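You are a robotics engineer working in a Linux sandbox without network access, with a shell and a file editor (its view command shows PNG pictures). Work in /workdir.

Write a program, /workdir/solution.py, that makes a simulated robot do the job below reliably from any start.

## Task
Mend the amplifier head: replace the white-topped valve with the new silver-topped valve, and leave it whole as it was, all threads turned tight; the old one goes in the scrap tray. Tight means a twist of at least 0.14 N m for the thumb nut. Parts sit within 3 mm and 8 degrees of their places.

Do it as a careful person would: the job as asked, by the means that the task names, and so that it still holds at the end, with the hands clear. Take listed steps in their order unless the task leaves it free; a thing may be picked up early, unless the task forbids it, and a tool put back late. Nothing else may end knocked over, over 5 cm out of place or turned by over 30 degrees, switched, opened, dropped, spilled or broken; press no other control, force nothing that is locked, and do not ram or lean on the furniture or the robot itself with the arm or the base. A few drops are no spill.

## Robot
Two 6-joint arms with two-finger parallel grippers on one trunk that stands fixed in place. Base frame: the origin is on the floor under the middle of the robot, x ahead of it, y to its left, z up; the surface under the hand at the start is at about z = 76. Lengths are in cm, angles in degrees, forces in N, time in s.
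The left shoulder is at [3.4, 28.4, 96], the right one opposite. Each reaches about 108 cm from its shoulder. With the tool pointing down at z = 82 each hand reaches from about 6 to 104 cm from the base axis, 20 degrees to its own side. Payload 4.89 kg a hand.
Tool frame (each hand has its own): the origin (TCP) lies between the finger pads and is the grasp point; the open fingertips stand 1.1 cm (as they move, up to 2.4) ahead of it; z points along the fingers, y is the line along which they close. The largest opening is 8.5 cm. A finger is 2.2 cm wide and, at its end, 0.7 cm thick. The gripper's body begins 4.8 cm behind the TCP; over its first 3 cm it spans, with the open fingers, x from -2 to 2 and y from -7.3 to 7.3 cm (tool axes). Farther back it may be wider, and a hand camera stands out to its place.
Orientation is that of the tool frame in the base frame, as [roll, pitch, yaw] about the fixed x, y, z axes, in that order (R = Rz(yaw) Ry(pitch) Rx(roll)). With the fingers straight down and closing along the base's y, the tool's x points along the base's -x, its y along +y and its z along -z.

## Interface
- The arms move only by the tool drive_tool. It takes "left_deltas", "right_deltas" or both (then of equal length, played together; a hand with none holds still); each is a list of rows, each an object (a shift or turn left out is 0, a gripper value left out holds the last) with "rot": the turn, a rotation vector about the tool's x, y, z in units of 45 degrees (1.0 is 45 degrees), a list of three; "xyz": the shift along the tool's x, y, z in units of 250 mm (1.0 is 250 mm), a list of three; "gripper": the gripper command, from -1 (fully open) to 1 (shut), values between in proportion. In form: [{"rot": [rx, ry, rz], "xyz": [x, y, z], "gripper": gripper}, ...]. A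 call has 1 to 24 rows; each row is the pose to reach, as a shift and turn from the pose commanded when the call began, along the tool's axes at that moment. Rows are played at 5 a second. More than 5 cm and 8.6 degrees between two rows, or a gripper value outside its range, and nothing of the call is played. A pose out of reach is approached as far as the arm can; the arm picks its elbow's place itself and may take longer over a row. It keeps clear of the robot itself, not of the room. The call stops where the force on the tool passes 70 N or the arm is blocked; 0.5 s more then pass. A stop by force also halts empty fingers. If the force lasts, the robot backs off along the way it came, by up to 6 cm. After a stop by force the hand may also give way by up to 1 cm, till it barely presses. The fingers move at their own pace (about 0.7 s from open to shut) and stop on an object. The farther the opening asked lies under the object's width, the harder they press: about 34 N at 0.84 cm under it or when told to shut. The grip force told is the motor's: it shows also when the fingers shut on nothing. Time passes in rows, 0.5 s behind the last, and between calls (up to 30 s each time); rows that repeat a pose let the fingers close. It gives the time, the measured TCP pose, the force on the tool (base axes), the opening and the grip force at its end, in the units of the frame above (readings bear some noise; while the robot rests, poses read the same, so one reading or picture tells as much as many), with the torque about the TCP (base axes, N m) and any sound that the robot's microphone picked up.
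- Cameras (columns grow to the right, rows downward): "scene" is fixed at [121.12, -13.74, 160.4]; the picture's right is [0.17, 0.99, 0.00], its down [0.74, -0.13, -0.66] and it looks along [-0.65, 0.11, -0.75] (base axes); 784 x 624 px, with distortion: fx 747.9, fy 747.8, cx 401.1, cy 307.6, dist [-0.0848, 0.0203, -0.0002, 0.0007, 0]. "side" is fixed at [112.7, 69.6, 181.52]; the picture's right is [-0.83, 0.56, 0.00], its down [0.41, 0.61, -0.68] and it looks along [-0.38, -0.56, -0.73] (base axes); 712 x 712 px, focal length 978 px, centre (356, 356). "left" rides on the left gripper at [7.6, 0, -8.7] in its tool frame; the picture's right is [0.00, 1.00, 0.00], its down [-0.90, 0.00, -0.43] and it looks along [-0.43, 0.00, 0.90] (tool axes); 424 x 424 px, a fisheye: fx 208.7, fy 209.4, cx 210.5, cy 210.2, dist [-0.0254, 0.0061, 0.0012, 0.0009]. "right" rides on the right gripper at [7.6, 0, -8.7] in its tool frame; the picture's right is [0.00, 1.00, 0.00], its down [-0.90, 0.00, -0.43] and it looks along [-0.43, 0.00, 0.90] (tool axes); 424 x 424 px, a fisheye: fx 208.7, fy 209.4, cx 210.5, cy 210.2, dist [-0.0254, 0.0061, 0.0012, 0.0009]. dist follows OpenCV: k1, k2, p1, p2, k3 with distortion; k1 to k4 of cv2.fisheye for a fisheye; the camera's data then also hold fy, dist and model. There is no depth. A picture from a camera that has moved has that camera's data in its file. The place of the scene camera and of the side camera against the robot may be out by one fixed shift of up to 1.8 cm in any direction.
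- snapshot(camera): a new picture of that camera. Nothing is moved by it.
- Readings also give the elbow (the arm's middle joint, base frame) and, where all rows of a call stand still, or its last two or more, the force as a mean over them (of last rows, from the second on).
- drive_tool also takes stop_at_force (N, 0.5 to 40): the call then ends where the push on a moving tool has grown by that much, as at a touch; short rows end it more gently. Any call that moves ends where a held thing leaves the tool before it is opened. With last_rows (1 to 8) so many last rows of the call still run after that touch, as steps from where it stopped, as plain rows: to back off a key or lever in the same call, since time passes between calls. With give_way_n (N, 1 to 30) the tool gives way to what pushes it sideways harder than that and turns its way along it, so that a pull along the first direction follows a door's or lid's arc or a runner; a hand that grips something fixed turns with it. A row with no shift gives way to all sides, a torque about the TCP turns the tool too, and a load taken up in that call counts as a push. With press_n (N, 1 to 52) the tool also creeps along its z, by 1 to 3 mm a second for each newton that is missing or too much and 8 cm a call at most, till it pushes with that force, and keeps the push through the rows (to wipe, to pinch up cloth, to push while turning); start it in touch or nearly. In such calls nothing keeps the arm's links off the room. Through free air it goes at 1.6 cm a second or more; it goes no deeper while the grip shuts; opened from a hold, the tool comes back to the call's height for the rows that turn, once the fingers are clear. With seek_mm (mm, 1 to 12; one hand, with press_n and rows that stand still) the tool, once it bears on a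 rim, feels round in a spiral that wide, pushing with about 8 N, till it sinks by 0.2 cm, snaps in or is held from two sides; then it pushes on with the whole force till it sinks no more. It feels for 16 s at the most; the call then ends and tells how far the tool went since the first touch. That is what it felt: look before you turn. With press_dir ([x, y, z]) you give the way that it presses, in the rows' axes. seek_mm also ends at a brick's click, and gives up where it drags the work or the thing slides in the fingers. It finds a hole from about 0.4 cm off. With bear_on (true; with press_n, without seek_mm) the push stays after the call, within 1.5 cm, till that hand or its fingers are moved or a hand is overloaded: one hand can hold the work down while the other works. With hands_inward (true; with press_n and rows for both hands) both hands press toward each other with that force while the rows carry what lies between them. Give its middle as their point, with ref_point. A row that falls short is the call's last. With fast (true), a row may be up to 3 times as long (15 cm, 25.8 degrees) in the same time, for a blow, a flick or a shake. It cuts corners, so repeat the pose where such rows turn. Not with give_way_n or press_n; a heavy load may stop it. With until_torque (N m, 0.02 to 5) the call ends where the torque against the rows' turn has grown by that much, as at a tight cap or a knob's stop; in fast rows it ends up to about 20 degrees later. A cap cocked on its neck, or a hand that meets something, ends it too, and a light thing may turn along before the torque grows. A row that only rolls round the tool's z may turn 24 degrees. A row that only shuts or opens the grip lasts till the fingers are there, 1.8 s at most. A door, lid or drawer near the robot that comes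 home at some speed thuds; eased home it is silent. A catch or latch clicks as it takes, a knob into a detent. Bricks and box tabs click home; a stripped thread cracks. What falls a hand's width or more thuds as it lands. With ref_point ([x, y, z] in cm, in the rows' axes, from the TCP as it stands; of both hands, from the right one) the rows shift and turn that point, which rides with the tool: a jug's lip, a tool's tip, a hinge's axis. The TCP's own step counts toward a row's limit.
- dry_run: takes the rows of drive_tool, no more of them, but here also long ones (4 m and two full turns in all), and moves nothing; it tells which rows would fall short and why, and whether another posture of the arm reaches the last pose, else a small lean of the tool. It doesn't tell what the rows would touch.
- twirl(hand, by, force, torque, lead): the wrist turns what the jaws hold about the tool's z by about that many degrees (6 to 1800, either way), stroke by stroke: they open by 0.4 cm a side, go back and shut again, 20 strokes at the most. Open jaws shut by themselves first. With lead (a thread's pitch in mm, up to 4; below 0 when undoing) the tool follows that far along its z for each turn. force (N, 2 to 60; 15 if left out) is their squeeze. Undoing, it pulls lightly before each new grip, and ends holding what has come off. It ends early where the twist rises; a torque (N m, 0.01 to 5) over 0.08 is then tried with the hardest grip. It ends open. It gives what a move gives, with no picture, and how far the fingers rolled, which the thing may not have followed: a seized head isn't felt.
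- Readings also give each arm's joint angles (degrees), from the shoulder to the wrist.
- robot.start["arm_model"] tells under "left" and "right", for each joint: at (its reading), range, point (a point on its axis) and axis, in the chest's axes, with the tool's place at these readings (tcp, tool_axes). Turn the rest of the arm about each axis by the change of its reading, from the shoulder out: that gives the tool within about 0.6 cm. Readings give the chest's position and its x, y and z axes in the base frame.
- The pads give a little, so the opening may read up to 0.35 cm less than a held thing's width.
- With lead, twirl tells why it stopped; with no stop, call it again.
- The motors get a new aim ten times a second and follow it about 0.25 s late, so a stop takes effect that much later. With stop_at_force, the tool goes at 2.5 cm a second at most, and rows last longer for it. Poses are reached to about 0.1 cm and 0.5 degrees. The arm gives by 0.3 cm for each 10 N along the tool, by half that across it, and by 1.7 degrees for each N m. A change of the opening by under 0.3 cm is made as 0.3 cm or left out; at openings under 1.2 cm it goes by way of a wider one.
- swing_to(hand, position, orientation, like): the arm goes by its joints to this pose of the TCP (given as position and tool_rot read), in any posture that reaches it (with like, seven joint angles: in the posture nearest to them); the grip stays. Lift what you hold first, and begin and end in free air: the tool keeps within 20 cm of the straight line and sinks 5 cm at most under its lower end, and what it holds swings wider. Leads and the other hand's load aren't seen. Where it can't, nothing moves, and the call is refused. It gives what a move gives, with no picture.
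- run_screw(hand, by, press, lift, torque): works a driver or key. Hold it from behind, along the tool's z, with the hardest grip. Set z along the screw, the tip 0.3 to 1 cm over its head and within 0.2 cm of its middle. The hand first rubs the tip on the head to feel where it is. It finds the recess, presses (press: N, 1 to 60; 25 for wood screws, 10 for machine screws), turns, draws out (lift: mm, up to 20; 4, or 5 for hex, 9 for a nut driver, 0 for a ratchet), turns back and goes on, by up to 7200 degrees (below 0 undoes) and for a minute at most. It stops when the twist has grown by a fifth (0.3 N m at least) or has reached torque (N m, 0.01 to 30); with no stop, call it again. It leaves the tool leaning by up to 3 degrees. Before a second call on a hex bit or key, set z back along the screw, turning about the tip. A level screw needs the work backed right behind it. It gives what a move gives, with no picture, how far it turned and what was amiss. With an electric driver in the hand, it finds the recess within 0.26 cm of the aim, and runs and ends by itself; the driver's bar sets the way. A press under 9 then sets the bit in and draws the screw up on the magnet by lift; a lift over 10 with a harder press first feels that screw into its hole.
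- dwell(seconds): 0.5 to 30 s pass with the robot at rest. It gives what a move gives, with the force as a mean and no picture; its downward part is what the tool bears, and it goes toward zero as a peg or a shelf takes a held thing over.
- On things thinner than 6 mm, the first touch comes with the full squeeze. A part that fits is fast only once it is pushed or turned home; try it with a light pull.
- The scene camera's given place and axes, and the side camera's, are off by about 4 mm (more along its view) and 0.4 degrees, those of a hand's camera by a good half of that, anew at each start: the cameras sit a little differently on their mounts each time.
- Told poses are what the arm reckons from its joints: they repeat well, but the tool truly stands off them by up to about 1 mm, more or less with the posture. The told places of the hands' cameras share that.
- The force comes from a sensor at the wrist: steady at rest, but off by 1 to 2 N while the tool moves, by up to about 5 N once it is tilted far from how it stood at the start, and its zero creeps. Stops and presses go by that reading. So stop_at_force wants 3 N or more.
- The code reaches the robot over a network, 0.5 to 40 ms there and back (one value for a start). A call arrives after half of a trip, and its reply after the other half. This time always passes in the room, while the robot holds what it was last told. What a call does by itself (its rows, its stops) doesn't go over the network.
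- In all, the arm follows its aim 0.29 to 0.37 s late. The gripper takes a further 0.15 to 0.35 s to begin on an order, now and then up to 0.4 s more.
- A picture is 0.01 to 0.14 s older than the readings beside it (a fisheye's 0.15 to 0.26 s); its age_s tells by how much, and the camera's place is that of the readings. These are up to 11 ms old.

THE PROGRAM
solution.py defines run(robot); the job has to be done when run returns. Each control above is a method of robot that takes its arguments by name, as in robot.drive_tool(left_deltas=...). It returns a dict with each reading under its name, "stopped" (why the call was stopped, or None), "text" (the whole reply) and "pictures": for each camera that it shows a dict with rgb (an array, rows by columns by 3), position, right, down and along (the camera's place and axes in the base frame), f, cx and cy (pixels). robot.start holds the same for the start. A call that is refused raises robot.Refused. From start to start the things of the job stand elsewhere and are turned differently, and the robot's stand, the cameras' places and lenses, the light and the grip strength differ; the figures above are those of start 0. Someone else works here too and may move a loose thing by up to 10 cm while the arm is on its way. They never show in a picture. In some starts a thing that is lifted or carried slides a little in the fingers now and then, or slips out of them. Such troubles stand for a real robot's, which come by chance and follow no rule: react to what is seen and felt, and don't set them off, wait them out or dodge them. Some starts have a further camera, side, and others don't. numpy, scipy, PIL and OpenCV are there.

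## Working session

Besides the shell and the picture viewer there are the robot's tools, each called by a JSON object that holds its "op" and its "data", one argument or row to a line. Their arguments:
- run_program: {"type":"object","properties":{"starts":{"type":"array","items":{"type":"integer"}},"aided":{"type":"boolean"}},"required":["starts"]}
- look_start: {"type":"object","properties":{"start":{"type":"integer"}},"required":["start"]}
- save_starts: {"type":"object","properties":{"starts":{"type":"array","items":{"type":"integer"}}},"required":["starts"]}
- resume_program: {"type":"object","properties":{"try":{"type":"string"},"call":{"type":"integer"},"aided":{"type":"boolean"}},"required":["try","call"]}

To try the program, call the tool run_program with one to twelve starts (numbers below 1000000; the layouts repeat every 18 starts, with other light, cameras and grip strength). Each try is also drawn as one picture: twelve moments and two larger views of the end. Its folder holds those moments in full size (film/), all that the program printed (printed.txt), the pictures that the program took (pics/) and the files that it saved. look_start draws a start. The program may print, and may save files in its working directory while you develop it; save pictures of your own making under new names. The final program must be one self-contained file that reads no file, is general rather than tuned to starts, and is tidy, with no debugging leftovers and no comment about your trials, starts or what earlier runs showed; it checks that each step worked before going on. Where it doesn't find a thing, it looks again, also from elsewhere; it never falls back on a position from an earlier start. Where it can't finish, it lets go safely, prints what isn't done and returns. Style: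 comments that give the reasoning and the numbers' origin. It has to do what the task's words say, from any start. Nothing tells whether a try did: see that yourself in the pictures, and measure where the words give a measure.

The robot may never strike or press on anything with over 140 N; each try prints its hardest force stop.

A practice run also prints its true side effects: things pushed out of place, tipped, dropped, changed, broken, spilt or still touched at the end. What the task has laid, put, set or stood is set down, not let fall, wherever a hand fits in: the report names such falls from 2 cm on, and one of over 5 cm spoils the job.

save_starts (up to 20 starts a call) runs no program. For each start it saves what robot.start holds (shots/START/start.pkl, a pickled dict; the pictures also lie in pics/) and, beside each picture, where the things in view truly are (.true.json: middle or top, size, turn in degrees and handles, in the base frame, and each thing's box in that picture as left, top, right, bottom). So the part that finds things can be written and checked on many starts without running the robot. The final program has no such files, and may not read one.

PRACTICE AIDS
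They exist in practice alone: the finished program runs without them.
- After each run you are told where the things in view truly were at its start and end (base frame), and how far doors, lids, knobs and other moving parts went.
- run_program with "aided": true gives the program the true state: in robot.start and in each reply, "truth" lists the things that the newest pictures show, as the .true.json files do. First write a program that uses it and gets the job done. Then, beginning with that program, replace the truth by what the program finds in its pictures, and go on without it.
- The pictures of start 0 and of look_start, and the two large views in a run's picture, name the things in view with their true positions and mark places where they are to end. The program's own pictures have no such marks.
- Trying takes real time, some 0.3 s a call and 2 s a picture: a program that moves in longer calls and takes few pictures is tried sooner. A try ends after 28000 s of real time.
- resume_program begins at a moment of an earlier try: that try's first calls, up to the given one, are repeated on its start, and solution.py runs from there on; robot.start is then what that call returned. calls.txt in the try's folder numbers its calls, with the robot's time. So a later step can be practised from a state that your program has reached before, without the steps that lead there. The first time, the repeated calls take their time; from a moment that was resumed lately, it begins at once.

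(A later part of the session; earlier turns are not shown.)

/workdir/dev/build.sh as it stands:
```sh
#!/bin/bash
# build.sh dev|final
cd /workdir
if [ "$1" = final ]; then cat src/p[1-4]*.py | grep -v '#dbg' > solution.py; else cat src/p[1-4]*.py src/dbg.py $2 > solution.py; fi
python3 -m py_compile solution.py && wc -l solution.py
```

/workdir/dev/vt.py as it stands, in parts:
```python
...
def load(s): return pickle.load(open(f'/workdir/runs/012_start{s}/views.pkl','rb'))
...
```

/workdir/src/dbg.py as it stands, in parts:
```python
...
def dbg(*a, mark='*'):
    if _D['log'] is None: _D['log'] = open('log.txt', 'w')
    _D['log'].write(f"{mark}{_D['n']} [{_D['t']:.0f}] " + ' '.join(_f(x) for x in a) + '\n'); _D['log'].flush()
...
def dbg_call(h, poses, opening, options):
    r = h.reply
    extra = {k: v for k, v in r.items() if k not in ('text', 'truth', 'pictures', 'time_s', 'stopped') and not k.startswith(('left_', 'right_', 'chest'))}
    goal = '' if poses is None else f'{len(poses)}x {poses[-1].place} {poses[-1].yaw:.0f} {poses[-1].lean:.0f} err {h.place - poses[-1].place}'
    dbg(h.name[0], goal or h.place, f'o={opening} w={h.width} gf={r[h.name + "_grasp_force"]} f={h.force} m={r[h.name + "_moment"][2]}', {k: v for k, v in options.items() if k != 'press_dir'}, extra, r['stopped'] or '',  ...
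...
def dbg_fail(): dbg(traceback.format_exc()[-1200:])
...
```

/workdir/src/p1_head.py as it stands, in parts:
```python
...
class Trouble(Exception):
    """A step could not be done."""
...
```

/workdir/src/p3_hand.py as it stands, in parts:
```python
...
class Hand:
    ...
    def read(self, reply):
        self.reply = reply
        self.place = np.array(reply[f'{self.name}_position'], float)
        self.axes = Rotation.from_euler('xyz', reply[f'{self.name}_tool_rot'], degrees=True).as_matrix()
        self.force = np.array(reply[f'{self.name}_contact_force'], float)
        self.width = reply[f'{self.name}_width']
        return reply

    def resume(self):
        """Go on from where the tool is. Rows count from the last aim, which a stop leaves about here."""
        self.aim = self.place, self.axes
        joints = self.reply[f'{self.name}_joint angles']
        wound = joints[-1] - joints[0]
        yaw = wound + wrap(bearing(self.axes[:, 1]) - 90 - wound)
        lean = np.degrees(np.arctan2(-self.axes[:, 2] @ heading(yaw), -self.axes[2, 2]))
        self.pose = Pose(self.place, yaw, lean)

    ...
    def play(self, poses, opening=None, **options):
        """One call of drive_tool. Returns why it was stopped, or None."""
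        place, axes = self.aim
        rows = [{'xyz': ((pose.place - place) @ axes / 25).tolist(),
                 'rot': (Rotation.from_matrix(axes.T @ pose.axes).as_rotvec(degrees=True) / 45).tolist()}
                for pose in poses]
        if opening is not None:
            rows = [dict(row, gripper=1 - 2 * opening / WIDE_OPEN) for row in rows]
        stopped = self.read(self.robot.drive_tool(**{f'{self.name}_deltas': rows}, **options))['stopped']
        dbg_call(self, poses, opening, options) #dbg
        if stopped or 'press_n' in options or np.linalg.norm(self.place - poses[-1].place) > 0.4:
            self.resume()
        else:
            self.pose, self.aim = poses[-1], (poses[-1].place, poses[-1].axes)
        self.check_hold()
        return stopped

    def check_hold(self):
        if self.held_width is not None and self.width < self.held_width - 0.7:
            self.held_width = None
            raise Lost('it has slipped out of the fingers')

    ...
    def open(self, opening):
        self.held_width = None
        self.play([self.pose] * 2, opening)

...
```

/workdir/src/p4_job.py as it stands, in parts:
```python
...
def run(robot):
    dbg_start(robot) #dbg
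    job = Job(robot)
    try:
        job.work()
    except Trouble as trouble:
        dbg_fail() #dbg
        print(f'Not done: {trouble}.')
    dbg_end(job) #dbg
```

```bash
cd /workdir; ls runs; ls runs/013_start0; python3 - <<'E'
import pickle,numpy as np
np.set_printoptions(precision=2,suppress=True)
s=pickle.load(open('shots/0/start.pkl','rb'))
for k in ('left','right'):
    print(k, s['arm_model'][k])
print([k for k in s])
E
grep -n 'allow' runs/013_start0/log.txt | cut -c1-330 | head -50
```

```text
002_start0
003_start0
004_start0
005_start0
006_start0
007_start0
008_start0
009_start0
010_start0
011_start0
012_start0
012_start1
012_start10
012_start11
012_start2
012_start3
012_start4
012_start5
012_start6
012_start7
012_start8
012_start9
013_start0
013_start1
013_start3
013_start4
calls.txt
film
film.png
log.txt
pics
printed.txt
solution.py
left {'at': [10.69, 1.27, 0.0, 94.8, 96.01, 89.92, 10.7], 'range': [[-170.0, 170.0], [-95.0, 112.0], [0.0, 0.0], [2.0, 164.0], [-66.0, 273.0], [-170.0, 170.0], [-175.0, 175.0]], 'point': [[6.0, 42.0, 0.0], [3.44, 28.44, 0.0], [3.44, 28.44, 0.0], [6.79, 41.14, 42.49], [45.1, 33.91, 38.35], [42.74, 21.43, 38.35], [52.56, 19.56, 28.34]], 'axis': [[0.0, 0.0, -1.0], [0.1855, 0.9827, 0.0], [0.0, 0.0, 0.0], [0.1855, 0.9827, 0.0], [-0.1855, -0.9827, 0.0], [0.9827, -0.1855, -0.0009], [0.0012, 0.0011, 1.0]], 'slides': [False, False, False, False, False, False, False], 'tcp': [52.54, 19.55, 14.13], 'tool_axes': [[-1.0, -0.0002, 0.0012], [-0.0002, 1.0, -0.0011], [-0.0012, -0.0011, -1.0]]}
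right {'at': [-2.31, 8.61, 0.0, 86.26, 94.81, 89.99, -2.27], 'range': [[-170.0, 170.0], [-95.0, 112.0], [0.0, 0.0], [2.0, 164.0], [-66.0, 273.0], [-170.0, 170.0], [-175.0, 175.0]], 'point': [[6.0, -42.0, 0.0], [6.56, -28.21, 0.0], [6.56, -28.21, 0.0], [12.39, -41.56, 42.02], [51.41, -43.13, 38.69], [51.93, -30.44, 38.69], [61.91, -30.84, 28.68]], 'axis': [[0.0, 0.0, 1.0], [0.0403, 0.9992, 0.0], [0.0, 0.0, 0.0], [0.0403, 0.9992, 0.0], [-0.0403, -0.9992, 0.0], [-0.9992, 0.0403, 0.0012], [-0.0011, 0.0002, -1.0]], 'slides': [False, False, False, False, False, False, False], 'tcp': [61.89, -30.84, 14.47], 'tool_axes': [[-1.0, 0.0007, 0.0011], [0.0007, 1.0, 0.0002], [-0.0011, 0.0002, -1.0]]}
['stopped', 'text', 'time_s', 'left_position', 'left_tool_rot', 'left_contact_force', 'left_moment', 'left_width', 'left_grasp_force', 'left_joint angles', 'left_elbow', 'right_position', 'right_tool_rot', 'right_contact_force', 'right_moment', 'right_width', 'right_grasp_force', 'right_joint angles', 'right_elbow', 'chest position', 'chest axes', 'pictures', 'arm_model']
1: 1 [2] l 8x [ 48.  45. 110.] 0 0 err [-0.01  0.04  0.02] o=8.5 w=8.53 gf=0.2 f=[ 0.3 -0.1 -0.1] m=0.01  left joints allow a turn about the tool's z of=(150.00 -190.00) 
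2: 2 [5] r 8x [ 71.5  -8.  108. ] 0 0 err [-0.04  0.09  0.01] o=8.5 w=8.53 gf=0.1 f=[ 0.  -0.5 -0.2] m=-0.02  right joints allow a turn about the tool's z of=(150.00 -190.00) 
3: 3 [6] r 2x [ 71.5  -8.  108. ] 0 0 err [-0.04  0.07  0.01] o=8.5 w=8.53 gf=0.0 f=[ 0.2 -0.8 -0.3] m=-0.03  right joints allow a turn about the tool's z of=(150.00 -190.00) 
5: 5 [7] r 4x [74.5  -4.25 98.1 ] 0 0 err [ 0.01  0.04 -0.01] o=8.5 w=8.53 gf=0.1 f=[ 0.5  0.1 -0.4] m=0.0  right joints allow a turn about the tool's z of=(150.00 -190.00) 
6: 6 [8] r 2x [74.5  -4.25 98.1 ] 0 0 err [0.   0.03 0.01] o=8.5 w=8.53 gf=0.0 f=[ 0.5  0.3 -0.4] m=0.0  right joints allow a turn about the tool's z of=(150.00 -190.00) 
8: 8 [12] r 18x [73.48 -5.39 93.5 ] -117 0 err [-0.01  0.06  0.02] o=8.5 w=8.53 gf=0.0 f=[ 0.4  0.1 -0.2] m=-0.02  right joints allow a turn about the tool's z of=(40.00 -310.00) 
9: 9 [14] r 2x [73.48 -5.39 93.5 ] -117 0 err [-0.01  0.05  0.02] o=8.5 w=8.53 gf=0.0 f=[0.6 0.2 0.2] m=-0.01  right joints allow a turn about the tool's z of=(40.00 -310.00) 
11: 11 [17] r 14x [73.48 -5.39 93.5 ] -27 0 err [-0.01  0.06  0.04] o=8.5 w=8.53 gf=0.0 f=[0.5 0.3 0.3] m=-0.03  right joints allow a turn about the tool's z of=(130.00 -220.00) 
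12: 12 [18] r 2x [73.48 -5.39 93.5 ] -27 0 err [-0.01  0.06  0.03] o=8.5 w=8.53 gf=0.0 f=[ 0.5  0.3 -0.1] m=-0.02  right joints allow a turn about the tool's z of=(130.00 -220.00) 
14: 14 [22] r 14x [73.48 -5.39 93.5 ] 63 0 err [-0.01  0.07  0.02] o=8.5 w=8.53 gf=0.1 f=[ 0.5  0.3 -0.1] m=0.02  right joints allow a turn about the tool's z of=(220.00 -130.00) 
15: 15 [22] r 2x [73.48 -5.39 93.5 ] 63 0 err [-0.01  0.07  0.03] o=8.5 w=8.53 gf=0.1 f=[0.3 0.1 0. ] m=0.02  right joints allow a turn about the tool's z of=(220.00 -130.00) 
17: 17 [26] r 14x [73.48 -5.39 93.5 ] 153 0 err [-0.02  0.08  0.03] o=8.5 w=8.53 gf=0.0 f=[ 0.8 -0.2  0. ] m=0.0  right joints allow a turn about the tool's z of=(310.00 -40.00) 
18: 18 [27] r 2x [73.48 -5.39 93.5 ] 153 0 err [-0.02  0.08  0.03] o=8.5 w=8.53 gf=0.1 f=[ 0.5 -0.3  0.2] m=0.0  right joints allow a turn about the tool's z of=(310.00 -40.00) 
22: 20 [28] r 1x [73.48 -5.39 95.2 ] 153 0 err [-0.02  0.09  0.02] o=None w=8.53 gf=0.0 f=[ 0.4  0.2 -0.8] m=-0.01  right joints allow a turn about the tool's z of=(310.00 -40.00) 
23: 21 [33] r 23x [ 70.83  -8.04 102.  ] 0 0 err [-0.02  0.05  0.09] o=8.5 w=8.53 gf=0.1 f=[ 0.8 -0.3 -0.6] m=-0.01  right joints allow a turn about the tool's z of=(150.00 -190.00) 
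24: 22 [34] r 2x [ 70.83  -8.04 102.  ] 0 0 err [-0.01  0.05  0.07] o=8.5 w=8.53 gf=0.0 f=[ 0.7 -0.2 -0.4] m=-0.01  right joints allow a turn about the tool's z of=(150.00 -190.00) 
26: 24 [36] r 5x [ 70.83 -24.04 102.  ] 0 0 err [-0.03  0.06  0.03] o=8.5 w=8.53 gf=0.1 f=[ 0.7 -0.3 -0.7] m=0.0  right joints allow a turn about the tool's z of=(170.00 -180.00) 
27: 25 [37] r 2x [ 70.83 -24.04 102.  ] 0 0 err [-0.02  0.08  0.02] o=8.5 w=8.53 gf=0.1 f=[ 0.9 -0.2 -1.1] m=0.0  right joints allow a turn about the tool's z of=(170.00 -180.00) 
29: 27 [40] r 10x [ 48. -45. 110.] 0 0 err [0.   0.02 0.  ] o=8.5 w=8.53 gf=0.1 f=[ 0.4  0.3 -0.6] m=-0.01  right joints allow a turn about the tool's z of=(190.00 -150.00) 
30: 28 [43] l 14x [74.5   3.75 98.1 ] 0 0 err [ 0.01  0.02 -0.01] o=8.5 w=8.53 gf=0.0 f=[0.3 0.  0.3] m=0.01  left joints allow a turn about the tool's z of=(190.00 -150.00) 
31: 29 [44] l 2x [74.5   3.75 98.1 ] 0 0 err [ 0.    0.03 -0.02] o=8.5 w=8.53 gf=0.1 f=[0.3 0.  0.3] m=0.01  left joints allow a turn about the tool's z of=(190.00 -150.00) 
33: 31 [50] l 23x [73.9   5.54 93.5 ] -153 0 err [0.06 0.02 0.02] o=8.5 w=8.53 gf=0.0 f=[ 0.9 -0.4  0.1] m=0.02  left joints allow a turn about the tool's z of=(40.00 -310.00) 
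34: 32 [51] l 2x [73.9   5.54 93.5 ] -153 0 err [0.06 0.02 0.02] o=8.5 w=8.53 gf=0.0 f=[0.9 0.  0.2] m=0.02  left joints allow a turn about the tool's z of=(40.00 -310.00) 
36: 34 [54] l 14x [73.9   5.54 93.5 ] -63 0 err [0.06 0.02 0.02] o=8.5 w=8.53 gf=0.0 f=[ 0.3 -0.4  0.5] m=0.03  left joints allow a turn about the tool's z of=(130.00 -220.00) 
37: 35 [55] l 2x [73.9   5.54 93.5 ] -63 0 err [0.06 0.02 0.01] o=8.5 w=8.53 gf=0.0 f=[-0.1 -0.7  0.9] m=0.01  left joints allow a turn about the tool's z of=(130.00 -220.00) 
39: 37 [59] l 14x [73.9   5.54 93.5 ] 27 0 err [0.05 0.   0.02] o=8.5 w=8.53 gf=0.0 f=[ 0.2 -0.5  0.1] m=0.03  left joints allow a turn about the tool's z of=(220.00 -130.00) 
40: 38 [60] l 2x [73.9   5.54 93.5 ] 27 0 err [0.05 0.   0.03] o=8.5 w=8.53 gf=0.1 f=[ 0.1 -0.4  0.5] m=0.03  left joints allow a turn about the tool's z of=(220.00 -130.00) 
42: 40 [63] l 14x [73.9   5.54 93.5 ] 117 0 err [ 0.06 -0.01 -0.01] o=8.5 w=8.53 gf=0.0 f=[ 0.7 -0.4  1.1] m=0.01  left joints allow a turn about the tool's z of=(310.00 -40.00) 
43: 41 [64] l 2x [73.9   5.54 93.5 ] 117 0 err [ 0.06 -0.01  0.  ] o=8.5 w=8.53 gf=0.2 f=[ 0.6 -0.3  1.3] m=0.0  left joints allow a turn about the tool's z of=(310.00 -40.00) 
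47: 43 [65] l 1x [73.9   5.54 95.2 ] 117 0 err [ 0.04 -0.02 -0.02] o=None w=8.53 gf=0.1 f=[ 0.5  0.5 -0.5] m=-0.01  left joints allow a turn about the tool's z of=(310.00 -40.00) 
48: 44 [70] l 18x [ 71.09   7.95 102.  ] 0 0 err [ 0.04  0.02 -0.01] o=8.5 w=8.53 gf=0.0 f=[ 0.3 -0.1 -0.3] m=0.02  left joints allow a turn about the tool's z of=(190.00 -150.00) 
49: 45 [71] l 2x [ 71.09   7.95 102.  ] 0 0 err [0.03 0.03 0.  ] o=8.5 w=8.53 gf=0.1 f=[ 0.1 -0.1  0. ] m=0.02  left joints allow a turn about the tool's z of=(190.00 -150.00) 
51: 47 [72] l 5x [ 71.09  23.95 102.  ] 0 0 err [-0.02  0.    0.  ] o=8.5 w=8.53 gf=0.1 f=[ 0.4 -0.6  0. ] m=0.02  left joints allow a turn about the tool's z of=(180.00 -170.00) 
52: 48 [73] l 2x [ 71.09  23.95 102.  ] 0 0 err [-0.02  0.03 -0.01] o=8.5 w=8.53 gf=0.1 f=[ 0.2 -0.8 -0.1] m=0.02  left joints allow a turn about the tool's z of=(180.00 -170.00) 
54: 50 [75] l 3x [ 75.03  23.95 100.  ] 0 0 err [-0.03  0.07 -0.03] o=8.5 w=8.53 gf=0.1 f=[-0.4 -0.5  0.7] m=0.01  left joints allow a turn about the tool's z of=(170.00 -170.00) 
55: 51 [76] l 2x [ 75.03  23.95 100.  ] 0 0 err [-0.04  0.06 -0.01] o=8.5 w=8.53 gf=0.1 f=[-0.6 -0.4  0.5] m=0.03  left joints allow a turn about the tool's z of=(170.00 -170.00) 
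58: 53 [78] l 3x [77.42 27.77 95.2 ] -0 0 err [0.02 0.02 0.  ] o=8.5 w=8.53 gf=0.2 f=[-0.1 -0.9  0.8] m=0.01  left joints allow a turn about the tool's z of=(170.00 -170.00) 
59: 54 [78] l 2x [77.42 27.77 95.2 ] -0 0 err [0.01 0.01 0.01] o=8.5 w=8.53 gf=0.1 f=[-0.2 -0.5  0.8] m=0.0  left joints allow a turn about the tool's z of=(170.00 -170.00) 
61: 56 [82] l 13x [76.18 26.29 95.2 ] -80 0 err [0.02 0.02 0.01] o=8.5 w=8.53 gf=0.0 f=[0.5 0.4 0.3] m=0.02  left joints allow a turn about the tool's z of=(90.00 -250.00) 
62: 57 [83] l 2x [76.18 26.29 95.2 ] -80 0 err [0.02 0.04 0.02] o=8.5 w=8.53 gf=0.0 f=[0.5 0.4 0.4] m=0.02  left joints allow a turn about the tool's z of=(90.00 -250.00) 
66: 59 [85] l 5x [74.81 22.18 84.  ] -80 0 err [0.02 0.02 0.03] o=8.5 w=8.53 gf=0.0 f=[ 0.2 -0.8  0.3] m=0.01  left joints allow a turn about the tool's z of=(100.00 -250.00) 
67: 60 [86] l 2x [74.81 22.18 84.  ] -80 0 err [0.02 0.03 0.05] o=8.5 w=8.53 gf=0.1 f=[ 0.3 -0.9  0.3] m=0.02  left joints allow a turn about the tool's z of=(100.00 -250.00) 
71: 62 [87] l 1x [74.83 22.31 83.  ] -80 0 err [0.01 0.1  0.04] o=8.5 w=8.53 gf=0.0 f=[ 0.4 -0.4  0.5] m=0.03  left joints allow a turn about the tool's z of=(100.00 -250.00) 
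72: 63 [88] l 2x [74.83 22.31 83.  ] -80 0 err [0.01 0.09 0.05] o=8.5 w=8.53 gf=0.1 f=[ 0.4 -0.5  0.5] m=0.03  left joints allow a turn about the tool's z of=(100.00 -250.00) 
73: 64 [91] l 13x [74.83 22.31 78.  ] -80 0 err [ 0.02 -0.03 -0.05] o=None w=8.53 gf=0.1 f=[0.2 0.4 1. ] m=0.01 stop_at_force=6.00 left joints allow a turn about the tool's z of=(100.00 -250.00) 
74: 65 [93] l 2x [74.83 22.31 78.  ] -80 0 err [ 0.01 -0.03 -0.05] o=0.0 w=7.01 gf=33.6 f=[0.3 0.3 1.1] m=0.01  left joints allow a turn about the tool's z of=(100.00 -250.00) 
75: 66 [96] l 11x [75.25 20.36 78.  ] -80 0 err [ 0.    0.04 -0.07] o=None w=7.01 gf=33.9 f=[0.4 0.6 0.6] m=-0.01 stop_at_force=8.00 left joints allow a turn about the tool's z of=(100.00 -240.00) 
76: 67 [98] l 2x [75.25 20.36 78.  ] -80 0 err [-0.01  0.04 -0.07] o=8.5 w=8.53 gf=0.1 f=[0.4 0.5 0.3] m=-0.01  left joints allow a turn about the tool's z of=(100.00 -240.00) 
77: 68 [99] l 2x [75.25 20.36 83.  ] -80 0 err [-0.01 -0.05 -0.03] o=None w=8.53 gf=0.1 f=[ 0.1 -0.8 -0.3] m=0.0  left joints allow a turn about the tool's z of=(100.00 -240.00) 
78: 69 [100] l 4x [75.25 20.36 95.2 ] -80 0 err [-0.06 -0.05  0.  ] o=None w=8.53 gf=0.0 f=[-0.2  0.1 -0.4] m=0.01  left joints allow a turn about the tool's z of=(100.00 -240.00) 
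```

```bash
cd /workdir; cat runs/013_start0/calls.txt | tail -30 | cut -c1-400; tail -32 runs/013_start0/log.txt | cut -c1-420
```

```text
187 356.5 s drive_tool
188 357.9 s drive_tool
189 358.8 s drive_tool
190 362.2 s drive_tool
191 363.7 s drive_tool
192 368.3 s drive_tool
193 370.2 s drive_tool
194 371.0 s drive_tool
195 374.4 s drive_tool
196 375.9 s drive_tool
197 380.9 s drive_tool
198 382.4 s drive_tool
199 383.2 s drive_tool
200 386.8 s drive_tool
201 388.3 s drive_tool
202 392.9 s drive_tool
203 394.4 s drive_tool
204 395.2 s drive_tool
205 398.6 s drive_tool
206 400.3 s drive_tool
207 404.1 s drive_tool
208 406.0 s drive_tool
209 406.8 s drive_tool
210 410.2 s drive_tool
211 411.7 s drive_tool
212 415.9 s drive_tool
213 461.2 s twirl
214 462.3 s drive_tool
215 463.5 s drive_tool
216 465.0 s drive_tool
 185 [354] r 5x [73.33 -5.43 91.55] -132 0 err [-0.01  0.11 -0.02] o=None w=3.29 gf=0.0 f=[-0.2 -0.5  0. ] m=-0.02  right hand out of reach, approached as far as the arm can=row 4 (row 4: joint 6 at its end (1 is at the shoulder); short by 0.1 cm and 13.0 degrees) right joints allow a turn about the tool's z of=(350.00 0.00) 
 186 [356] r 2x [73.33 -5.43 91.55] -132 0 err [-0.    0.05  0.  ] o=1.9000000000000001 w=2.11 gf=5.9 f=[ 1.7 -2.6 -0.1] m=-0.03  right joints allow a turn about the tool's z of=(350.00 0.00) 
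 187 [356] r 14x [73.33 -5.43 91.63] 168 0 err [-0.    0.05 -0.08] o=None w=2.11 gf=6.0 f=[ 2.9 -3.5 -0.1] m=-0.03 until_torque=0.08 right hand out of reach, approached as far as the arm can=row 1 (row 1: joint 6 at its end (1 is at the shoulder); short by 0.1 cm and 21.0 degrees) right joints allow a turn about the tool's z of=(350.00 0.00) 
 188 [358] r 2x [73.33 -5.43 91.63] 168 0 err [-0.08  0.15 -0.08] o=3.2 w=3.16 gf=0.0 f=[ 0.1 -0.1 -0.7] m=0.0  right joints allow a turn about the tool's z of=(350.00 0.00) 
 189 [359] r 1x [73.33 -5.43 91.63] 168 0 err [-0.08  0.15 -0.08] o=None w=3.16 gf=0.1 f=[ 0.2 -0.2 -0.9] m=0.01  right joints allow a turn about the tool's z of=(350.00 0.00) 
 190 [362] r 14x [73.33 -5.43 91.63] -132 0 err [-0.09  0.17 -0.05] o=None w=3.16 gf=0.1 f=[ 0.3 -0.4 -0.3] m=0.0  right joints allow a turn about the tool's z of=(50.00 -300.00) 
 191 [364] r 2x [73.33 -5.43 91.63] -132 0 err [ 0.1   0.12 -0.04] o=1.9000000000000001 w=2.2 gf=9.1 f=[ 6.3 -1.5  0.3] m=-0.01  right joints allow a turn about the tool's z of=(50.00 -300.00) 
 192 [368] r 14x [73.33 -5.43 91.72] 168 0 err [-0.12  0.04 -0.06] o=None w=2.05 gf=5.1 f=[-2.3 -5.9  0.6] m=-0.05 until_torque=0.08 right joints allow a turn about the tool's z of=(350.00 0.00) 
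 193 [370] r 2x [73.33 -5.43 91.72] 168 0 err [-0.12  0.03 -0.06] o=3.2 w=3.19 gf=0.0 f=[-0.3 -0.1  0.2] m=-0.01  right joints allow a turn about the tool's z of=(350.00 0.00) 
 194 [371] r 1x [73.33 -5.43 91.72] 168 0 err [-0.12  0.03 -0.06] o=None w=3.19 gf=0.0 f=[ 0.  -0.3  0.5] m=-0.01  right joints allow a turn about the tool's z of=(350.00 0.00) 
 195 [374] r 14x [73.33 -5.43 91.72] -132 0 err [-0.08  0.19 -0.08] o=None w=3.19 gf=0.1 f=[-0.4 -0.8  0.1] m=-0.02  right joints allow a turn about the tool's z of=(50.00 -300.00) 
 196 [376] r 2x [73.33 -5.43 91.72] -132 0 err [ 0.1   0.14 -0.07] o=1.9000000000000001 w=2.17 gf=7.0 f=[ 6.  -0.6  0.1] m=0.0  right joints allow a turn about the tool's z of=(50.00 -300.00) 
 197 [381] r 14x [73.33 -5.43 91.8 ] 168 0 err [-0.04  0.02 -0.03] o=None w=2.05 gf=3.1 f=[-0.3 -3.7 -0.2] m=-0.04 until_torque=0.08 right joints allow a turn about the tool's z of=(350.00 0.00) 
 198 [382] r 2x [73.33 -5.43 91.8 ] 168 0 err [-0.02  0.24 -0.03] o=3.2 w=3.19 gf=0.1 f=[ 0.3 -0.4  0.2] m=0.0  right joints allow a turn about the tool's z of=(350.00 0.00) 
 199 [383] r 1x [73.33 -5.43 91.8 ] 168 0 err [-0.02  0.24 -0.03] o=None w=3.19 gf=0.1 f=[ 0.3 -0.6  0.2] m=0.01  right joints allow a turn about the tool's z of=(350.00 0.00) 
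 200 [387] r 14x [73.33 -5.43 91.8 ] -132 0 err [-0.11  0.19 -0.07] o=None w=3.19 gf=0.0 f=[-0.6 -0.2 -0.3] m=-0.04  right joints allow a turn about the tool's z of=(50.00 -300.00) 
 201 [388] r 2x [73.33 -5.43 91.8 ] -132 0 err [ 0.11  0.13 -0.04] o=1.9000000000000001 w=2.17 gf=7.0 f=[ 6.5 -1.  -0.1] m=0.0  right joints allow a turn about the tool's z of=(50.00 -300.00) 
 202 [393] r 14x [73.33 -5.43 91.88] 168 0 err [-0.05  0.04 -0.03] o=None w=2.05 gf=3.5 f=[-0.2 -3.5  0.8] m=-0.05 until_torque=0.08 right joints allow a turn about the tool's z of=(350.00 0.00) 
 203 [394] r 2x [73.33 -5.43 91.88] 168 0 err [-0.06  0.18 -0.08] o=3.2 w=3.25 gf=0.1 f=[-0.2 -0.7  0.4] m=-0.03  right joints allow a turn about the tool's z of=(350.00 0.00) 
 204 [395] r 1x [73.33 -5.43 91.88] 168 0 err [-0.06  0.18 -0.07] o=None w=3.25 gf=0.0 f=[-0.1 -0.9  0.4] m=-0.03  right joints allow a turn about the tool's z of=(350.00 0.00) 
 205 [399] r 14x [73.33 -5.43 91.88] -132 0 err [-0.06  0.19 -0.08] o=None w=3.25 gf=0.0 f=[ 0.1 -0.4 -0.5] m=-0.02  right joints allow a turn about the tool's z of=(50.00 -300.00) 
 206 [400] r 2x [73.33 -5.43 91.88] -132 0 err [ 0.09  0.15 -0.06] o=1.9000000000000001 w=2.17 gf=6.8 f=[ 5.2 -0.6  0. ] m=-0.03  right joints allow a turn about the tool's z of=(50.00 -300.00) 
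 207 [404] r 14x [73.33 -5.43 91.97] 168 0 err [-0.02  0.04 -0.04] o=None w=2.05 gf=3.1 f=[ 1.7 -3.2  1.2] m=-0.02 until_torque=0.08 right joints allow a turn about the tool's z of=(350.00 0.00) 
 208 [406] r 2x [73.33 -5.43 91.97] 168 0 err [-0.03  0.03 -0.05] o=3.2 w=3.19 gf=0.1 f=[-0.1 -0.2 -0.4] m=0.01  right joints allow a turn about the tool's z of=(350.00 0.00) 
 209 [407] r 1x [73.33 -5.43 91.97] 168 0 err [-0.03  0.04 -0.05] o=None w=3.19 gf=0.0 f=[-0.2 -0.3 -0.3] m=0.01  right joints allow a turn about the tool's z of=(350.00 0.00) 
 210 [410] r 14x [73.33 -5.43 91.97] -132 0 err [-0.11  0.19 -0.09] o=None w=3.25 gf=0.0 f=[ 0.2  0.5 -0.4] m=0.0  right joints allow a turn about the tool's z of=(50.00 -300.00) 
 211 [412] r 2x [73.33 -5.43 91.97] -132 0 err [ 0.1   0.12 -0.07] o=1.9000000000000001 w=2.17 gf=7.2 f=[ 6.3 -1.3 -0.4] m=-0.02  right joints allow a turn about the tool's z of=(50.00 -300.00) 
 212 [416] r 14x [73.33 -5.43 92.05] 168 0 err [-0.06  0.05 -0.04] o=None w=2.05 gf=3.3 f=[ 0.  -4.   0.1] m=-0.04 until_torque=0.08 right joints allow a turn about the tool's z of=(350.00 0.00) 
!213 [461] r [73.44 -5.38 92.65] o=None w=2.05 gf=34.2 f=[-0.5 -0.3 -1.4] m=0.01 by=-900 lead=-1.00 force=15 fingers rolled=-520.00 strokes=4 it has come off its thread and is still held
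 214 [462] r 2x [73.44 -5.38 92.65] -186 0 err [ 0.    0.   -0.01] o=0.0 w=2.05 gf=33.3 f=[-0.6 -0.3 -1.5] m=0.01  right joints allow a turn about the tool's z of=(330.00 -20.00) 
 215 [464] r 3x [73.33 -5.43 93.95] -186 0 err [-0.04 -0.01  0.03] o=None w=2.05 gf=33.0 f=[ 0.  -0.3 -0.8] m=-0.03  right joints allow a turn about the tool's z of=(330.00 -20.00) 
 216 [465] r 24x [ 63.27 -11.27  93.95] -21 0 err [8.68 5.3  0.  ] o=None w=2.05 gf=33.7 f=[-0.3 -0.2 -0.3] m=-0.01  right hand out of reach, approached as far as the arm can=row 4 (row 4: joint 6 at its end (1 is at the shoulder); short by 0.6 cm and 8.0 degrees) right joints allow a turn about the tool's z of=(350.00 0.00) 
```

```bash
cd /workdir; python3 - <<'E'
import re
p='src/p3_hand.py'; s=open(p).read()
s=s.replace("""        wound = joints[-1] - joints[0]
""","""        wound = self.side * (joints[-1] - joints[0])         # the two arms mirror each other
""")
s=s.replace("""        stopped = self.read(self.robot.drive_tool(**{f'{self.name}_deltas': rows}, **options))['stopped']
        dbg_call(self, poses, opening, options) #dbg
        if stopped or 'press_n' in options or np.linalg.norm(self.place - poses[-1].place) > 0.4:
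            self.resume()
        else:
            self.pose, self.aim = poses[-1], (poses[-1].place, poses[-1].axes)
        self.check_hold()
        return stopped
""","""        reply = self.read(self.robot.drive_tool(**{f'{self.name}_deltas': rows}, **options))
        dbg_call(self, poses, opening, options) #dbg
        fell_short = 'out of reach' in reply['text']
        if reply['stopped'] or fell_short or 'press_n' in options or np.linalg.norm(self.place - poses[-1].place) > 0.4:
            self.resume()
        else:
            self.pose, self.aim = poses[-1], (poses[-1].place, poses[-1].axes)
        self.check_hold()
        if fell_short:
            raise Trouble(f'the {self.name} hand does not reach far enough')
        return reply['stopped']
""")
open(p,'w').write(s)
p='src/dbg.py'; s=open(p).read()
s=s.replace("not k.startswith(('left_', 'right_', 'chest'))","not k.startswith(('left_', 'right_', 'chest')) and 'allow a turn' not in k")
open(p,'w').write(s)
p='src/p4_job.py'; s=open(p).read()
s=s.replace("""    except Trouble as trouble:
        dbg_fail() #dbg
        print(f'Not done: {trouble}.')
""","""    except (Trouble, robot.Refused) as trouble:
        dbg_fail() #dbg
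        print(f'Not done: {trouble}.')
    except Exception: dbg_fail() #dbg
""")
open(p,'w').write(s)
E
dev/build.sh dev
```

```text
1258 solution.py
```

{"op": "run_program", "data": {
  "starts": [0,1,3,4],
  "aided": true
}}

```text
start 0: the program ran to its end; ended at 1036 s after 434 calls; force stops 0; side effects: none; picture: runs/014_start0/film.png
truly, at the start (base frame, cm): valve cage middle [73.5, 0.0, 85.0], turned -90.0 degrees; silver-topped valve middle [73.5, 2.2, 84.2], turned -90.0 degrees; silver-topped valve middle [75.7, 27.7, 77.5], turned -65.0 degrees; thumb nut middle [73.5, 5.4, 89.5], turned -90.0 degrees; thumb nut middle [73.5, -5.4, 89.5], turned -90.0 degrees; white-topped valve middle [73.5, -2.2, 84.2], turned -90.0 degrees; scrap top [73.6, -27.0, 76.4], turned -98.0 degrees; scrap tray middle [73.6, -27.0, 77.4], turned -98.0 degrees; valve holder middle [74.7, 22.4, 77.0], turned -80.0 degrees; amp head middle [72.8, 0.0, 83.1], turned -90.0 degrees; cross screwdriver middle [90.0, -26.0, 77.5], turned -82.0 degrees
truly, at the end (base frame, cm): valve cage middle [73.5, 0.0, 85.0], turned -90.0 degrees; silver-topped valve middle [73.5, 2.2, 84.2], turned -90.0 degrees; silver-topped valve middle [73.5, -2.2, 84.2], turned -136.0 degrees; thumb nut middle [73.5, 5.4, 89.5], turned -135.0 degrees; thumb nut middle [73.5, -5.4, 89.5], turned 177.0 degrees; white-topped valve middle [74.1, -27.6, 78.0], turned 21.0 degrees; scrap top [73.6, -27.0, 76.4], turned -98.0 degrees
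truly, parts that move: polisher switch turns from -24 (shut) to 24 (open) degrees: -24 at the start, -24 to -24 on the way, -24 at the end

start 1: the program ran to its end; ended at 918 s after 395 calls; force stops 0; side effects: none; picture: runs/014_start1/film.png
truly, at the start (base frame, cm): valve cage middle [83.5, 5.0, 85.0], turned -90.0 degrees; silver-topped valve middle [83.5, 7.2, 84.2], turned -90.0 degrees; silver-topped valve middle [70.3, 24.6, 77.6], turned -163.0 degrees; thumb nut middle [83.5, 10.4, 89.5], turned -90.0 degrees; thumb nut middle [83.5, -0.4, 89.5], turned -90.0 degrees; white-topped valve middle [83.5, 2.8, 84.2], turned -90.0 degrees; scrap top [83.7, -19.8, 76.4], turned -55.0 degrees
truly, at the end (base frame, cm): valve cage middle [83.4, 5.0, 85.0], turned -90.0 degrees; silver-topped valve middle [83.5, 7.2, 84.2], turned -90.0 degrees; silver-topped valve middle [83.5, 2.8, 84.2], turned 114.0 degrees; thumb nut middle [83.5, 10.4, 89.5], turned -135.0 degrees; thumb nut middle [83.5, -0.4, 89.5], turned 163.0 degrees; white-topped valve middle [83.7, -20.3, 78.0], turned 86.0 degrees; scrap top [83.7, -19.8, 76.4], turned -55.0 degrees

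start 3: the program ran to its end; ended at 496 s after 326 calls; force stops 0; side effects: none; picture: runs/014_start3/film.png
truly, at the start (base frame, cm): valve cage middle [68.5, -5.0, 85.0], turned -90.0 degrees; silver-topped valve middle [68.5, -2.8, 84.2], turned -90.0 degrees; silver-topped valve middle [69.5, 27.1, 77.6], turned 137.0 degrees; thumb nut middle [68.5, 0.4, 89.5], turned -90.0 degrees; thumb nut middle [68.5, -10.4, 89.5], turned -90.0 degrees; white-topped valve middle [68.5, -7.2, 84.2], turned -90.0 degrees; scrap top [71.0, -32.5, 76.4], turned -73.0 degrees; scrap tray middle [71.0, -32.5, 77.4], turned -73.0 degrees; valve holder middle [69.0, 18.5, 77.0], turned -90.0 degrees; cross screwdriver middle [85.0, -31.0, 77.5], turned -82.0 degrees; amp head middle [67.8, -5.0, 83.1], turned -90.0 degrees; flat screwdriver middle [90.5, -31.0, 77.5], turned -86.0 degrees
truly, at the end (base frame, cm): valve cage middle [68.5, -5.0, 85.0], turned -90.0 degrees; silver-topped valve middle [68.5, -2.8, 84.2], turned -90.0 degrees; silver-topped valve middle [62.0, 35.0, 80.0], turned 141.0 degrees; thumb nut middle [68.5, 0.4, 89.5], turned -90.0 degrees; thumb nut middle [68.5, -10.4, 89.5], turned -90.0 degrees; white-topped valve middle [68.5, -7.2, 84.2], turned -90.0 degrees; scrap top [71.0, -32.5, 76.4], turned -73.0 degrees; cross screwdriver middle [85.4, -30.8, 77.5], turned -77.0 degrees; pliers middle [98.8, -33.0, 76.8], turned 85.0 degrees; flat screwdriver middle [90.8, -18.9, 77.5], turned 90.0 degrees; buffing compound bar middle [107.5, -26.0, 77.1], turned -96.0 degrees; brass control plate middle [101.0, -15.0, 76.1], turned -70.0 degrees; scrap tray middle [71.0, -32.5, 77.4], turned -73.0 degrees; sanding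 block middle [86.9, -8.0, 77.3], turned -19.0 degrees; polisher switch middle [115.1, -28.0, 81.1], turned to -24.0 degrees (shut -24.0, open 24.0); brass slide middle [108.0, -8.0, 79.0], turned -90.0 degrees
truly, parts that move: polisher switch turns from -24 (shut) to 24 (open) degrees: -24 at the start, -24 to -24 on the way, -24 at the end
Not done: the new valve does not stand up.

start 4: the program ran to its end; ended at 969 s after 415 calls; force stops 0; side effects: none; picture: runs/014_start4/film.png
truly, at the start (base frame, cm): valve cage middle [53.5, 0.0, 85.0], turned -90.0 degrees; silver-topped valve middle [53.5, 2.2, 84.2], turned -90.0 degrees; silver-topped valve middle [58.0, 30.4, 77.6], turned -127.0 degrees; thumb nut middle [53.5, 5.4, 89.5], turned -90.0 degrees; thumb nut middle [53.5, -5.4, 89.5], turned -90.0 degrees; white-topped valve middle [53.5, -2.2, 84.2], turned -90.0 degrees; scrap top [48.2, -28.1, 76.4], turned -63.0 degrees; valve holder middle [54.0, 23.5, 77.0], turned -90.0 degrees; amp head middle [52.8, 0.0, 83.1], turned -90.0 degrees; scrap tray middle [48.2, -28.1, 77.4], turned -63.0 degrees; cross screwdriver middle [70.0, -26.0, 77.5], turned -82.0 degrees; buffing cloth middle [75.3, 37.8, 76.3], its own corners [[64.6, 47.5, 76.3], [65.4, 27.8, 76.3], [85.3, 28.5, 76.3], [84.5, 48.2, 76.3]], 100% lying open
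truly, at the end (base frame, cm): valve cage middle [53.5, -0.1, 85.0], turned -90.0 degrees; silver-topped valve middle [53.5, 2.2, 84.2], turned -90.0 degrees; silver-topped valve middle [53.5, -2.2, 84.2], turned -90.0 degrees; thumb nut middle [53.5, 5.4, 89.5], turned -138.0 degrees; thumb nut middle [53.5, -5.4, 89.5], turned 85.0 degrees; white-topped valve middle [48.0, -27.1, 78.0], turned 39.0 degrees; scrap top [48.2, -28.1, 76.4], turned -63.0 degrees; scrap tray middle [48.2, -28.1, 77.4], turned -63.0 degrees; valve holder middle [54.0, 23.5, 77.0], turned -90.0 degrees; guitar pick middle [68.1, 60.8, 76.1], turned 60.0 degrees; buffing cloth middle [75.3, 37.8, 76.3], its own corners [[64.6, 47.5, 76.3], [65.4, 27.8, 76.3], [85.3, 28.5, 76.3], [84.5, 48.2, 76.3]], 100% lying open; cross screwdriver middle [70.0, -26.0, 77.5], turned -82.0 degrees
```

```bash
cd /workdir; grep '^[*!]' runs/014_start0/log.txt | cut -c1-230 | sed -n '14,$p'
```

```text
*95 [139] find new valve (([75.05 29.85 76.  ] 42.68 0.75) ([53.2  20.07 76.  ] 87.96 0.37) ([53.2  22.25 76.  ] 272.20 0.36) ([72.91 28.89 76.  ] 0.00 0.51))
*101 [147] confirm (([75.03 29.85 76.  ] 43.44 0.80) ([74.88 29.76 76.  ] 43.80 0.76))
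*101 [147]   truth new valve [74.96 29.8  76.  ] 43.62 (([74.8 29.8 77.5] -33.00 92))
*104 [153] take new valve [74.96 29.8  76.  ] 43.62 -> [75.1  30.21 76.  ] 47.74 0.73
*104 [153]   truth new valve [75.1  30.21 76.  ] 47.74 (([74.8 29.8 77.5] -33.00 92))
*111 [169] set down at [0.11 0.02 0.48]
*118 [177] find new valve (([74.41 29.74 76.  ] 10.05 0.40) ([53.23 20.03 76.  ] 87.63 0.36) ([53.23 22.21 76.  ] 272.16 0.36) ([75.38 30.1  76.  ] 0.00 0.67))
*124 [184] confirm (([75.4  30.12 76.  ] 0.00 0.68) ([75.21 30.11 76.  ] 0.00 0.67))
*124 [184]   truth new valve [75.31 30.12 76.  ] 0.00 (([75.1 30.1 80. ] -137.00 0))
*128 [194] nut felt 92.46
!133 [209] l [73.48  5.33 91.63] o=None w=3.29 gf=0.0 f=[0.5 0.  0.5] m=0.02 by=-120 lead=-1.00 force=15 fingers rolled=-120.00 strokes=2 
!164 [306] l [73.48  5.34 92.73] o=None w=2.05 gf=33.7 f=[ 0.7 -0.7 -0.9] m=0.01 by=-900 lead=-1.00 force=15 fingers rolled=-360.00 strokes=3 it has come off its thread and is still held
*168 [317] set down at [ 0.04 -0.06  0.08]
*177 [334] nut felt 92.48
!182 [350] r [73.45 -5.43 91.64] o=None w=3.29 gf=0.0 f=[-0.1 -0.8 -0.2] m=0.0 by=-120 lead=-1.00 force=15 fingers rolled=-120.00 strokes=2 
!213 [447] r [73.42 -5.4  92.68] o=None w=2.05 gf=33.5 f=[ 0.3  0.  -1.3] m=0.0 by=-900 lead=-1.00 force=15 fingers rolled=-360.00 strokes=3 it has come off its thread and is still held
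*218 [460] set down at [ 0.04 -0.06  0.03]
*234 [490] cage felt (91.29 91.25)
*245 [515] set down at [-0.06 -0.01  0.  ]
*252 [524] white -1=166.31 1=14.62
*255 [528] find tray (([ 73.35 -27.05  76.  ] 82.67 0.87))
*261 [535] confirm (([ 73.39 -27.03  76.  ] 82.53 0.89) ([ 73.41 -27.02  76.  ] 82.47 0.88))
*261 [535]   truth tray [ 73.4  -27.02  76.  ] 82.50 (([ 73.6 -27.   77.4] -98.00 0))
!266 [544] r 2x [73.34 -2.23 87.45] 90 0 err [ 0.   -0.03  0.  ] o=0.0 w=2.85 gf=34.0 f=[-0.1 -0.8  0.7] m=-0.03  heard=pop 
*271 [558] set down at [ 0.05 -0.05  0.05]
*275 [562]   truth white [ 73.4  -27.02  76.  ] 82.50 (([ 74.1 -27.6  78. ] 21.00 92))
*280 [571] find new valve (([74.37 29.84 76.  ] 8.17 0.41) ([53.23 19.99 76.  ] 87.85 0.36) ([53.23 22.73 76.  ] 272.37 0.35) ([75.36 30.13 76.  ] 0.00 0.68))
*286 [578] confirm (([75.43 30.12 76.  ] 0.00 0.68) ([75.22 30.1  76.  ] 0.00 0.66))
*286 [578]   truth new valve [75.32 30.11 76.  ] 0.00 (([75.1 30.1 80. ] -137.00 0))
*289 [580] take new valve [75.32 30.11 76.  ] 0.00 -> [75.23 29.99 76.  ] 0.00 0.70
*289 [580]   truth new valve [75.23 29.99 76.  ] 0.00 (([75.1 30.1 80. ] -137.00 0))
*298 [600] valve touch [-0.05 -0.06  0.05]
!299 [602] l 10x [73.54 -2.31 87.5 ] -90 0 err [-0.03 -0.02 -0.14] o=None w=2.76 gf=33.8 f=[-9.3  1.6 28.7] m=0.03 press_n=29 heard=snap 
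*299 [602] valve pushed [-0.08 -0.08 -0.09] snap
*303 [606]   truth new valve [75.32 30.11 76.  ] 0.00 (([73.5  2.2 84.2] -90.00 0) ([73.5 -2.2 84.2] -136.00 0))
*308 [616] cage hole 0.88 [-0.03  0.05  0.  ] 0.10
*308 [616] take cage [60.  0. 76.] 90.06 -> [59.88  0.   76.  ] 89.97 0.88
*308 [616]   truth cage [59.88  0.   76.  ] 89.97 (([60.  0. 80.] -90.00 0))
*318 [636] cage touch [ 0.03 -0.    0.3 ]
*321 [638]   truth cage [73.33 -0.03 81.  ] 90.06 (([73.4  0.1 85.1] -90.00 1))
*326 [647] cage end 0 0.02
*333 [661] cage end 1 0.28
*334 [666] rubbed 0.01
*341 [680] cage end 0 0.01
*348 [694] cage end 1 0.04
*353 [701] nut disc 0.79 [-0.37 -0.03  1.1 ] 0.03
*353 [701] take nut 1 [62. 11. 76.] 0 -> [62.18 10.94 76.  ] 0.00 0.79
*353 [701]   truth nut 1 [62.18 10.94 76.  ] 0.00 (([62.1 11.  76.5] -113.00 0))
*362 [717] nut touch [ 0.   -0.01 -0.58]
!363 [736] l [73.48  5.42 92.07] o=None w=3.16 gf=0.0 f=[ 1.8 -0.5  0. ] m=0.04 by=280 lead=1.00 force=15 torque=0.22 fingers rolled=280.00 strokes=3 
!389 [839] l [73.48  5.36 91.62] o=None w=3.32 gf=0.1 f=[ 1.3 -0.5  0.4] m=0.01 by=900 lead=1.00 force=15 torque=0.22 fingers rolled=382.00 strokes=5 the twist at the wrist rose to the torque asked for
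*396 [850] nut felt 92.45 92.46
*402 [860] nut disc 0.54 [-0.46  0.    1.1 ] 0.04
*402 [860] take nut 0 [ 62. -12.  76.] 0 -> [ 61.92 -12.09  76.  ] 0.00 0.54
*402 [860]   truth nut 0 [ 61.92 -12.09  76.  ] 0.00 (([ 62.1 -12.1  76.5] -157.00 0))
*411 [875] nut touch [ 0.05  0.04 -0.58]
!412 [894] r [73.43 -5.38 92.1 ] o=None w=3.16 gf=0.0 f=[ 1.  -0.7 -0.3] m=0.01 by=280 lead=1.00 force=15 torque=0.22 fingers rolled=280.00 strokes=3 
!422 [917] r 14x [73.34 -5.42 91.93] -132 0 err [ 0.08  0.02 -0.01] o=None w=2.05 gf=3.3 f=[ 0.9 -0.6  0.1] m=0.01 until_torque=0.08 stopped in row 13 (right hand)=the held thing left the tool; the commanded pose is now the measur
!423 [977] r [73.41 -5.35 91.74] o=None w=3.16 gf=0.0 f=[ 0.6 -0.2 -0.7] m=0.01 by=900 lead=1.00 force=15 torque=0.22 fingers rolled=900.00 strokes=6 
!424 [1021] r [73.45 -5.33 91.61] o=None w=3.16 gf=0.2 f=[ 0.9 -0.2 -0.6] m=0.01 by=900 lead=1.00 force=15 torque=0.22 fingers rolled=412.00 strokes=5 the twist at the wrist rose to the torque asked for
*431 [1031] nut felt 92.47 92.48
*434 [1036] END real 1077.01
```

```bash
cd /workdir; grep '^[*!]' runs/014_start3/log.txt | cut -c1-260 | head -40
```

```text
*19 [27] mount right [ 0.22  0.09  0.13 -0.22 -0.02 -0.06] [[ 68.59 -10.46  90.1 ]
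*42 [63] mount left [-0.02  0.22  0.43 -0.19  0.1   0.03] [[ 68.37 -10.34  90.11]
*52 [74] find new valve (([69.48 27.11 76.  ] 89.60 0.79) ([47.9 15.5 76. ] 272.14 0.37) ([47.9  11.83 76.  ] 88.11 0.37) ([68.49 24.43 76.  ] 0.00 0.48) ([68.13 27.69 76.  ] 0.00 0.38))
*58 [81] confirm (([69.47 27.12 76.  ] 88.62 0.81) ([69.42 27.11 76.  ] 88.98 0.77))
*58 [81]   truth new valve [69.44 27.11 76.  ] 88.80 (([69.5 27.1 77.6] 137.00 92))
*62 [89] take new valve [69.44 27.11 76.  ] 88.80 -> [68.88 26.77 76.  ] 268.92 0.01
*62 [89]   truth new valve [68.88 26.77 76.  ] 268.92 (([62.5 34.6 77.6] -174.00 92))
*62 [89] again stand the new valve is no longer where it was
*66 [96] find new valve (([62.45 34.89 76.  ] 93.17 0.77) ([47.91 17.23 76.  ] 87.38 0.38) ([47.94 21.81 76.  ] 272.17 0.38) ([62.64 32.5  76.  ] 0.00 0.67) ([62.17 35.54 76.  ] 0.00 0.52))
*72 [103] confirm (([62.39 34.8  76.  ] 95.05 0.76) ([62.27 34.8  76.  ] 95.29 0.70))
*72 [103]   truth new valve [62.33 34.8  76.  ] 95.17 (([62.5 34.6 77.6] -174.00 92))
*76 [111] take new valve [62.33 34.8  76.  ] 95.17 -> [62.39 34.71 76.  ] 94.36 0.72
*76 [111]   truth new valve [62.39 34.71 76.  ] 94.36 (([62.5 34.6 77.6] -174.00 92))
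*83 [126] set down at [0.08 0.07 0.18]
*90 [137] find new valve (([60.76 34.95 76.  ] 3.77 0.34) ([61.9  35.08 76.  ] 0.00 0.48))
*96 [144] confirm (([63.54 35.08 76.  ] 0.00 0.50) ([61.93 35.24 76.  ] 0.00 0.49))
*99 [148] find new valve (([61.58 36.55 76.  ] 83.82 0.43) ([47.89 10.38 76.  ] 88.12 0.38) ([47.86 14.49 76.  ] 272.79 0.38) ([61.8  38.95 76.  ] 0.00 0.32) ([47.74 17.09 76.  ] 0.00 0.32))
*105 [156] confirm (([61.31 35.25 76.  ] 527.89 0.36) ([62.67 35.67 76.  ] 441.90 0.35))
*111 [164] confirm (([46.26  8.6  76.  ] 92.62 0.06) ([45.84 10.77 76.  ] 616.85 0.04))
*117 [173] confirm (([46.24 11.85 76.  ] 447.31 0.04) ([45.85 13.62 76.  ] 617.85 0.03))
*121 [180] find new valve ()
*124 [184] find new valve (([ 90.22 -24.29  76.  ] 272.02 0.57) ([ 84.31 -24.6   76.  ] 275.69 0.55) ([ 48.15 -17.78  76.  ] 271.57 0.37) ([ 48.11 -21.43  76.  ] 86.78 0.36))
*130 [192] confirm (([ 90.16 -24.44  76.  ] 454.01 0.63) ([ 90.19 -24.99  76.  ] 454.16 0.63))
*130 [192]   truth new valve [ 90.18 -24.72  76.  ] 454.08 (([68.5 -2.8 84.2] -90.00 0))
*133 [196] take new valve [ 90.18 -24.72  76.  ] 454.08 -> [ 90.28 -25.08  76.  ] 450.31 0.66
*133 [196]   truth new valve [ 90.28 -25.08  76.  ] 450.31 (([68.5 -2.8 84.2] -90.00 0))
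*141 [214] set down at [0.04 0.11 0.15]
*148 [223] find new valve (([ 90.75 -25.62  76.  ] 87.76 0.65) ([ 84.1  -24.59  76.  ] 283.38 0.63) ([ 98.04 -28.44  76.  ] 85.62 0.48) ([114.74 -25.95  76.  ] 91.69 0.39) ([116.64 -32.92  76.  ] 349.33 0.37) ([ 83.94 -24.26  76.  ] 0.00 0.68) ([114.83 -23.58 
*154 [230] confirm (([ 82.86 -24.43  76.  ] 0.00 0.42) ([ 83.76 -25.04  76.  ] 0.00 0.64))
*160 [239] confirm (([ 90.73 -25.61  76.  ] 267.81 0.68) ([ 90.72 -25.49  76.  ] 267.99 0.65))
*160 [239]   truth new valve [ 90.73 -25.55  76.  ] 267.90 (([68.5 -2.8 84.2] -90.00 0))
*164 [247] take new valve [ 90.73 -25.55  76.  ] 267.90 -> [ 90.71 -25.49  76.  ] 447.56 0.64
*164 [247]   truth new valve [ 90.71 -25.49  76.  ] 447.56 (([68.5 -2.8 84.2] -90.00 0))
*170 [256] again stand the fingers closed to 3.37 cm, not on the thing
*174 [263] find new valve (([ 90.78 -25.64  76.  ] 88.02 0.64) ([ 84.11 -24.55  76.  ] 283.57 0.62) ([ 98.06 -28.4   76.  ] 86.12 0.48) ([ 84.  -24.3  76. ] 0.00 0.67) ([114.77 -23.56  76.  ] 0.00 0.43) ([ 89.46 -23.74  76.  ] 0.00 0.37) ([114.77 -32.48  76.  
*180 [270] confirm (([ 82.89 -24.43  76.  ] 0.00 0.43) ([ 83.78 -25.09  76.  ] 0.00 0.64))
*186 [278] confirm (([ 90.76 -25.57  76.  ] 268.21 0.68) ([ 90.75 -25.44  76.  ] 268.13 0.65))
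*186 [278]   truth new valve [ 90.76 -25.51  76.  ] 268.17 (([68.5 -2.8 84.2] -90.00 0))
*190 [287] take new valve [ 90.76 -25.51  76.  ] 268.17 -> [ 90.75 -25.45  76.  ] 448.08 0.64
*190 [287]   truth new valve [ 90.75 -25.45  76.  ] 448.08 (([68.5 -2.8 84.2] -90.00 0))
```

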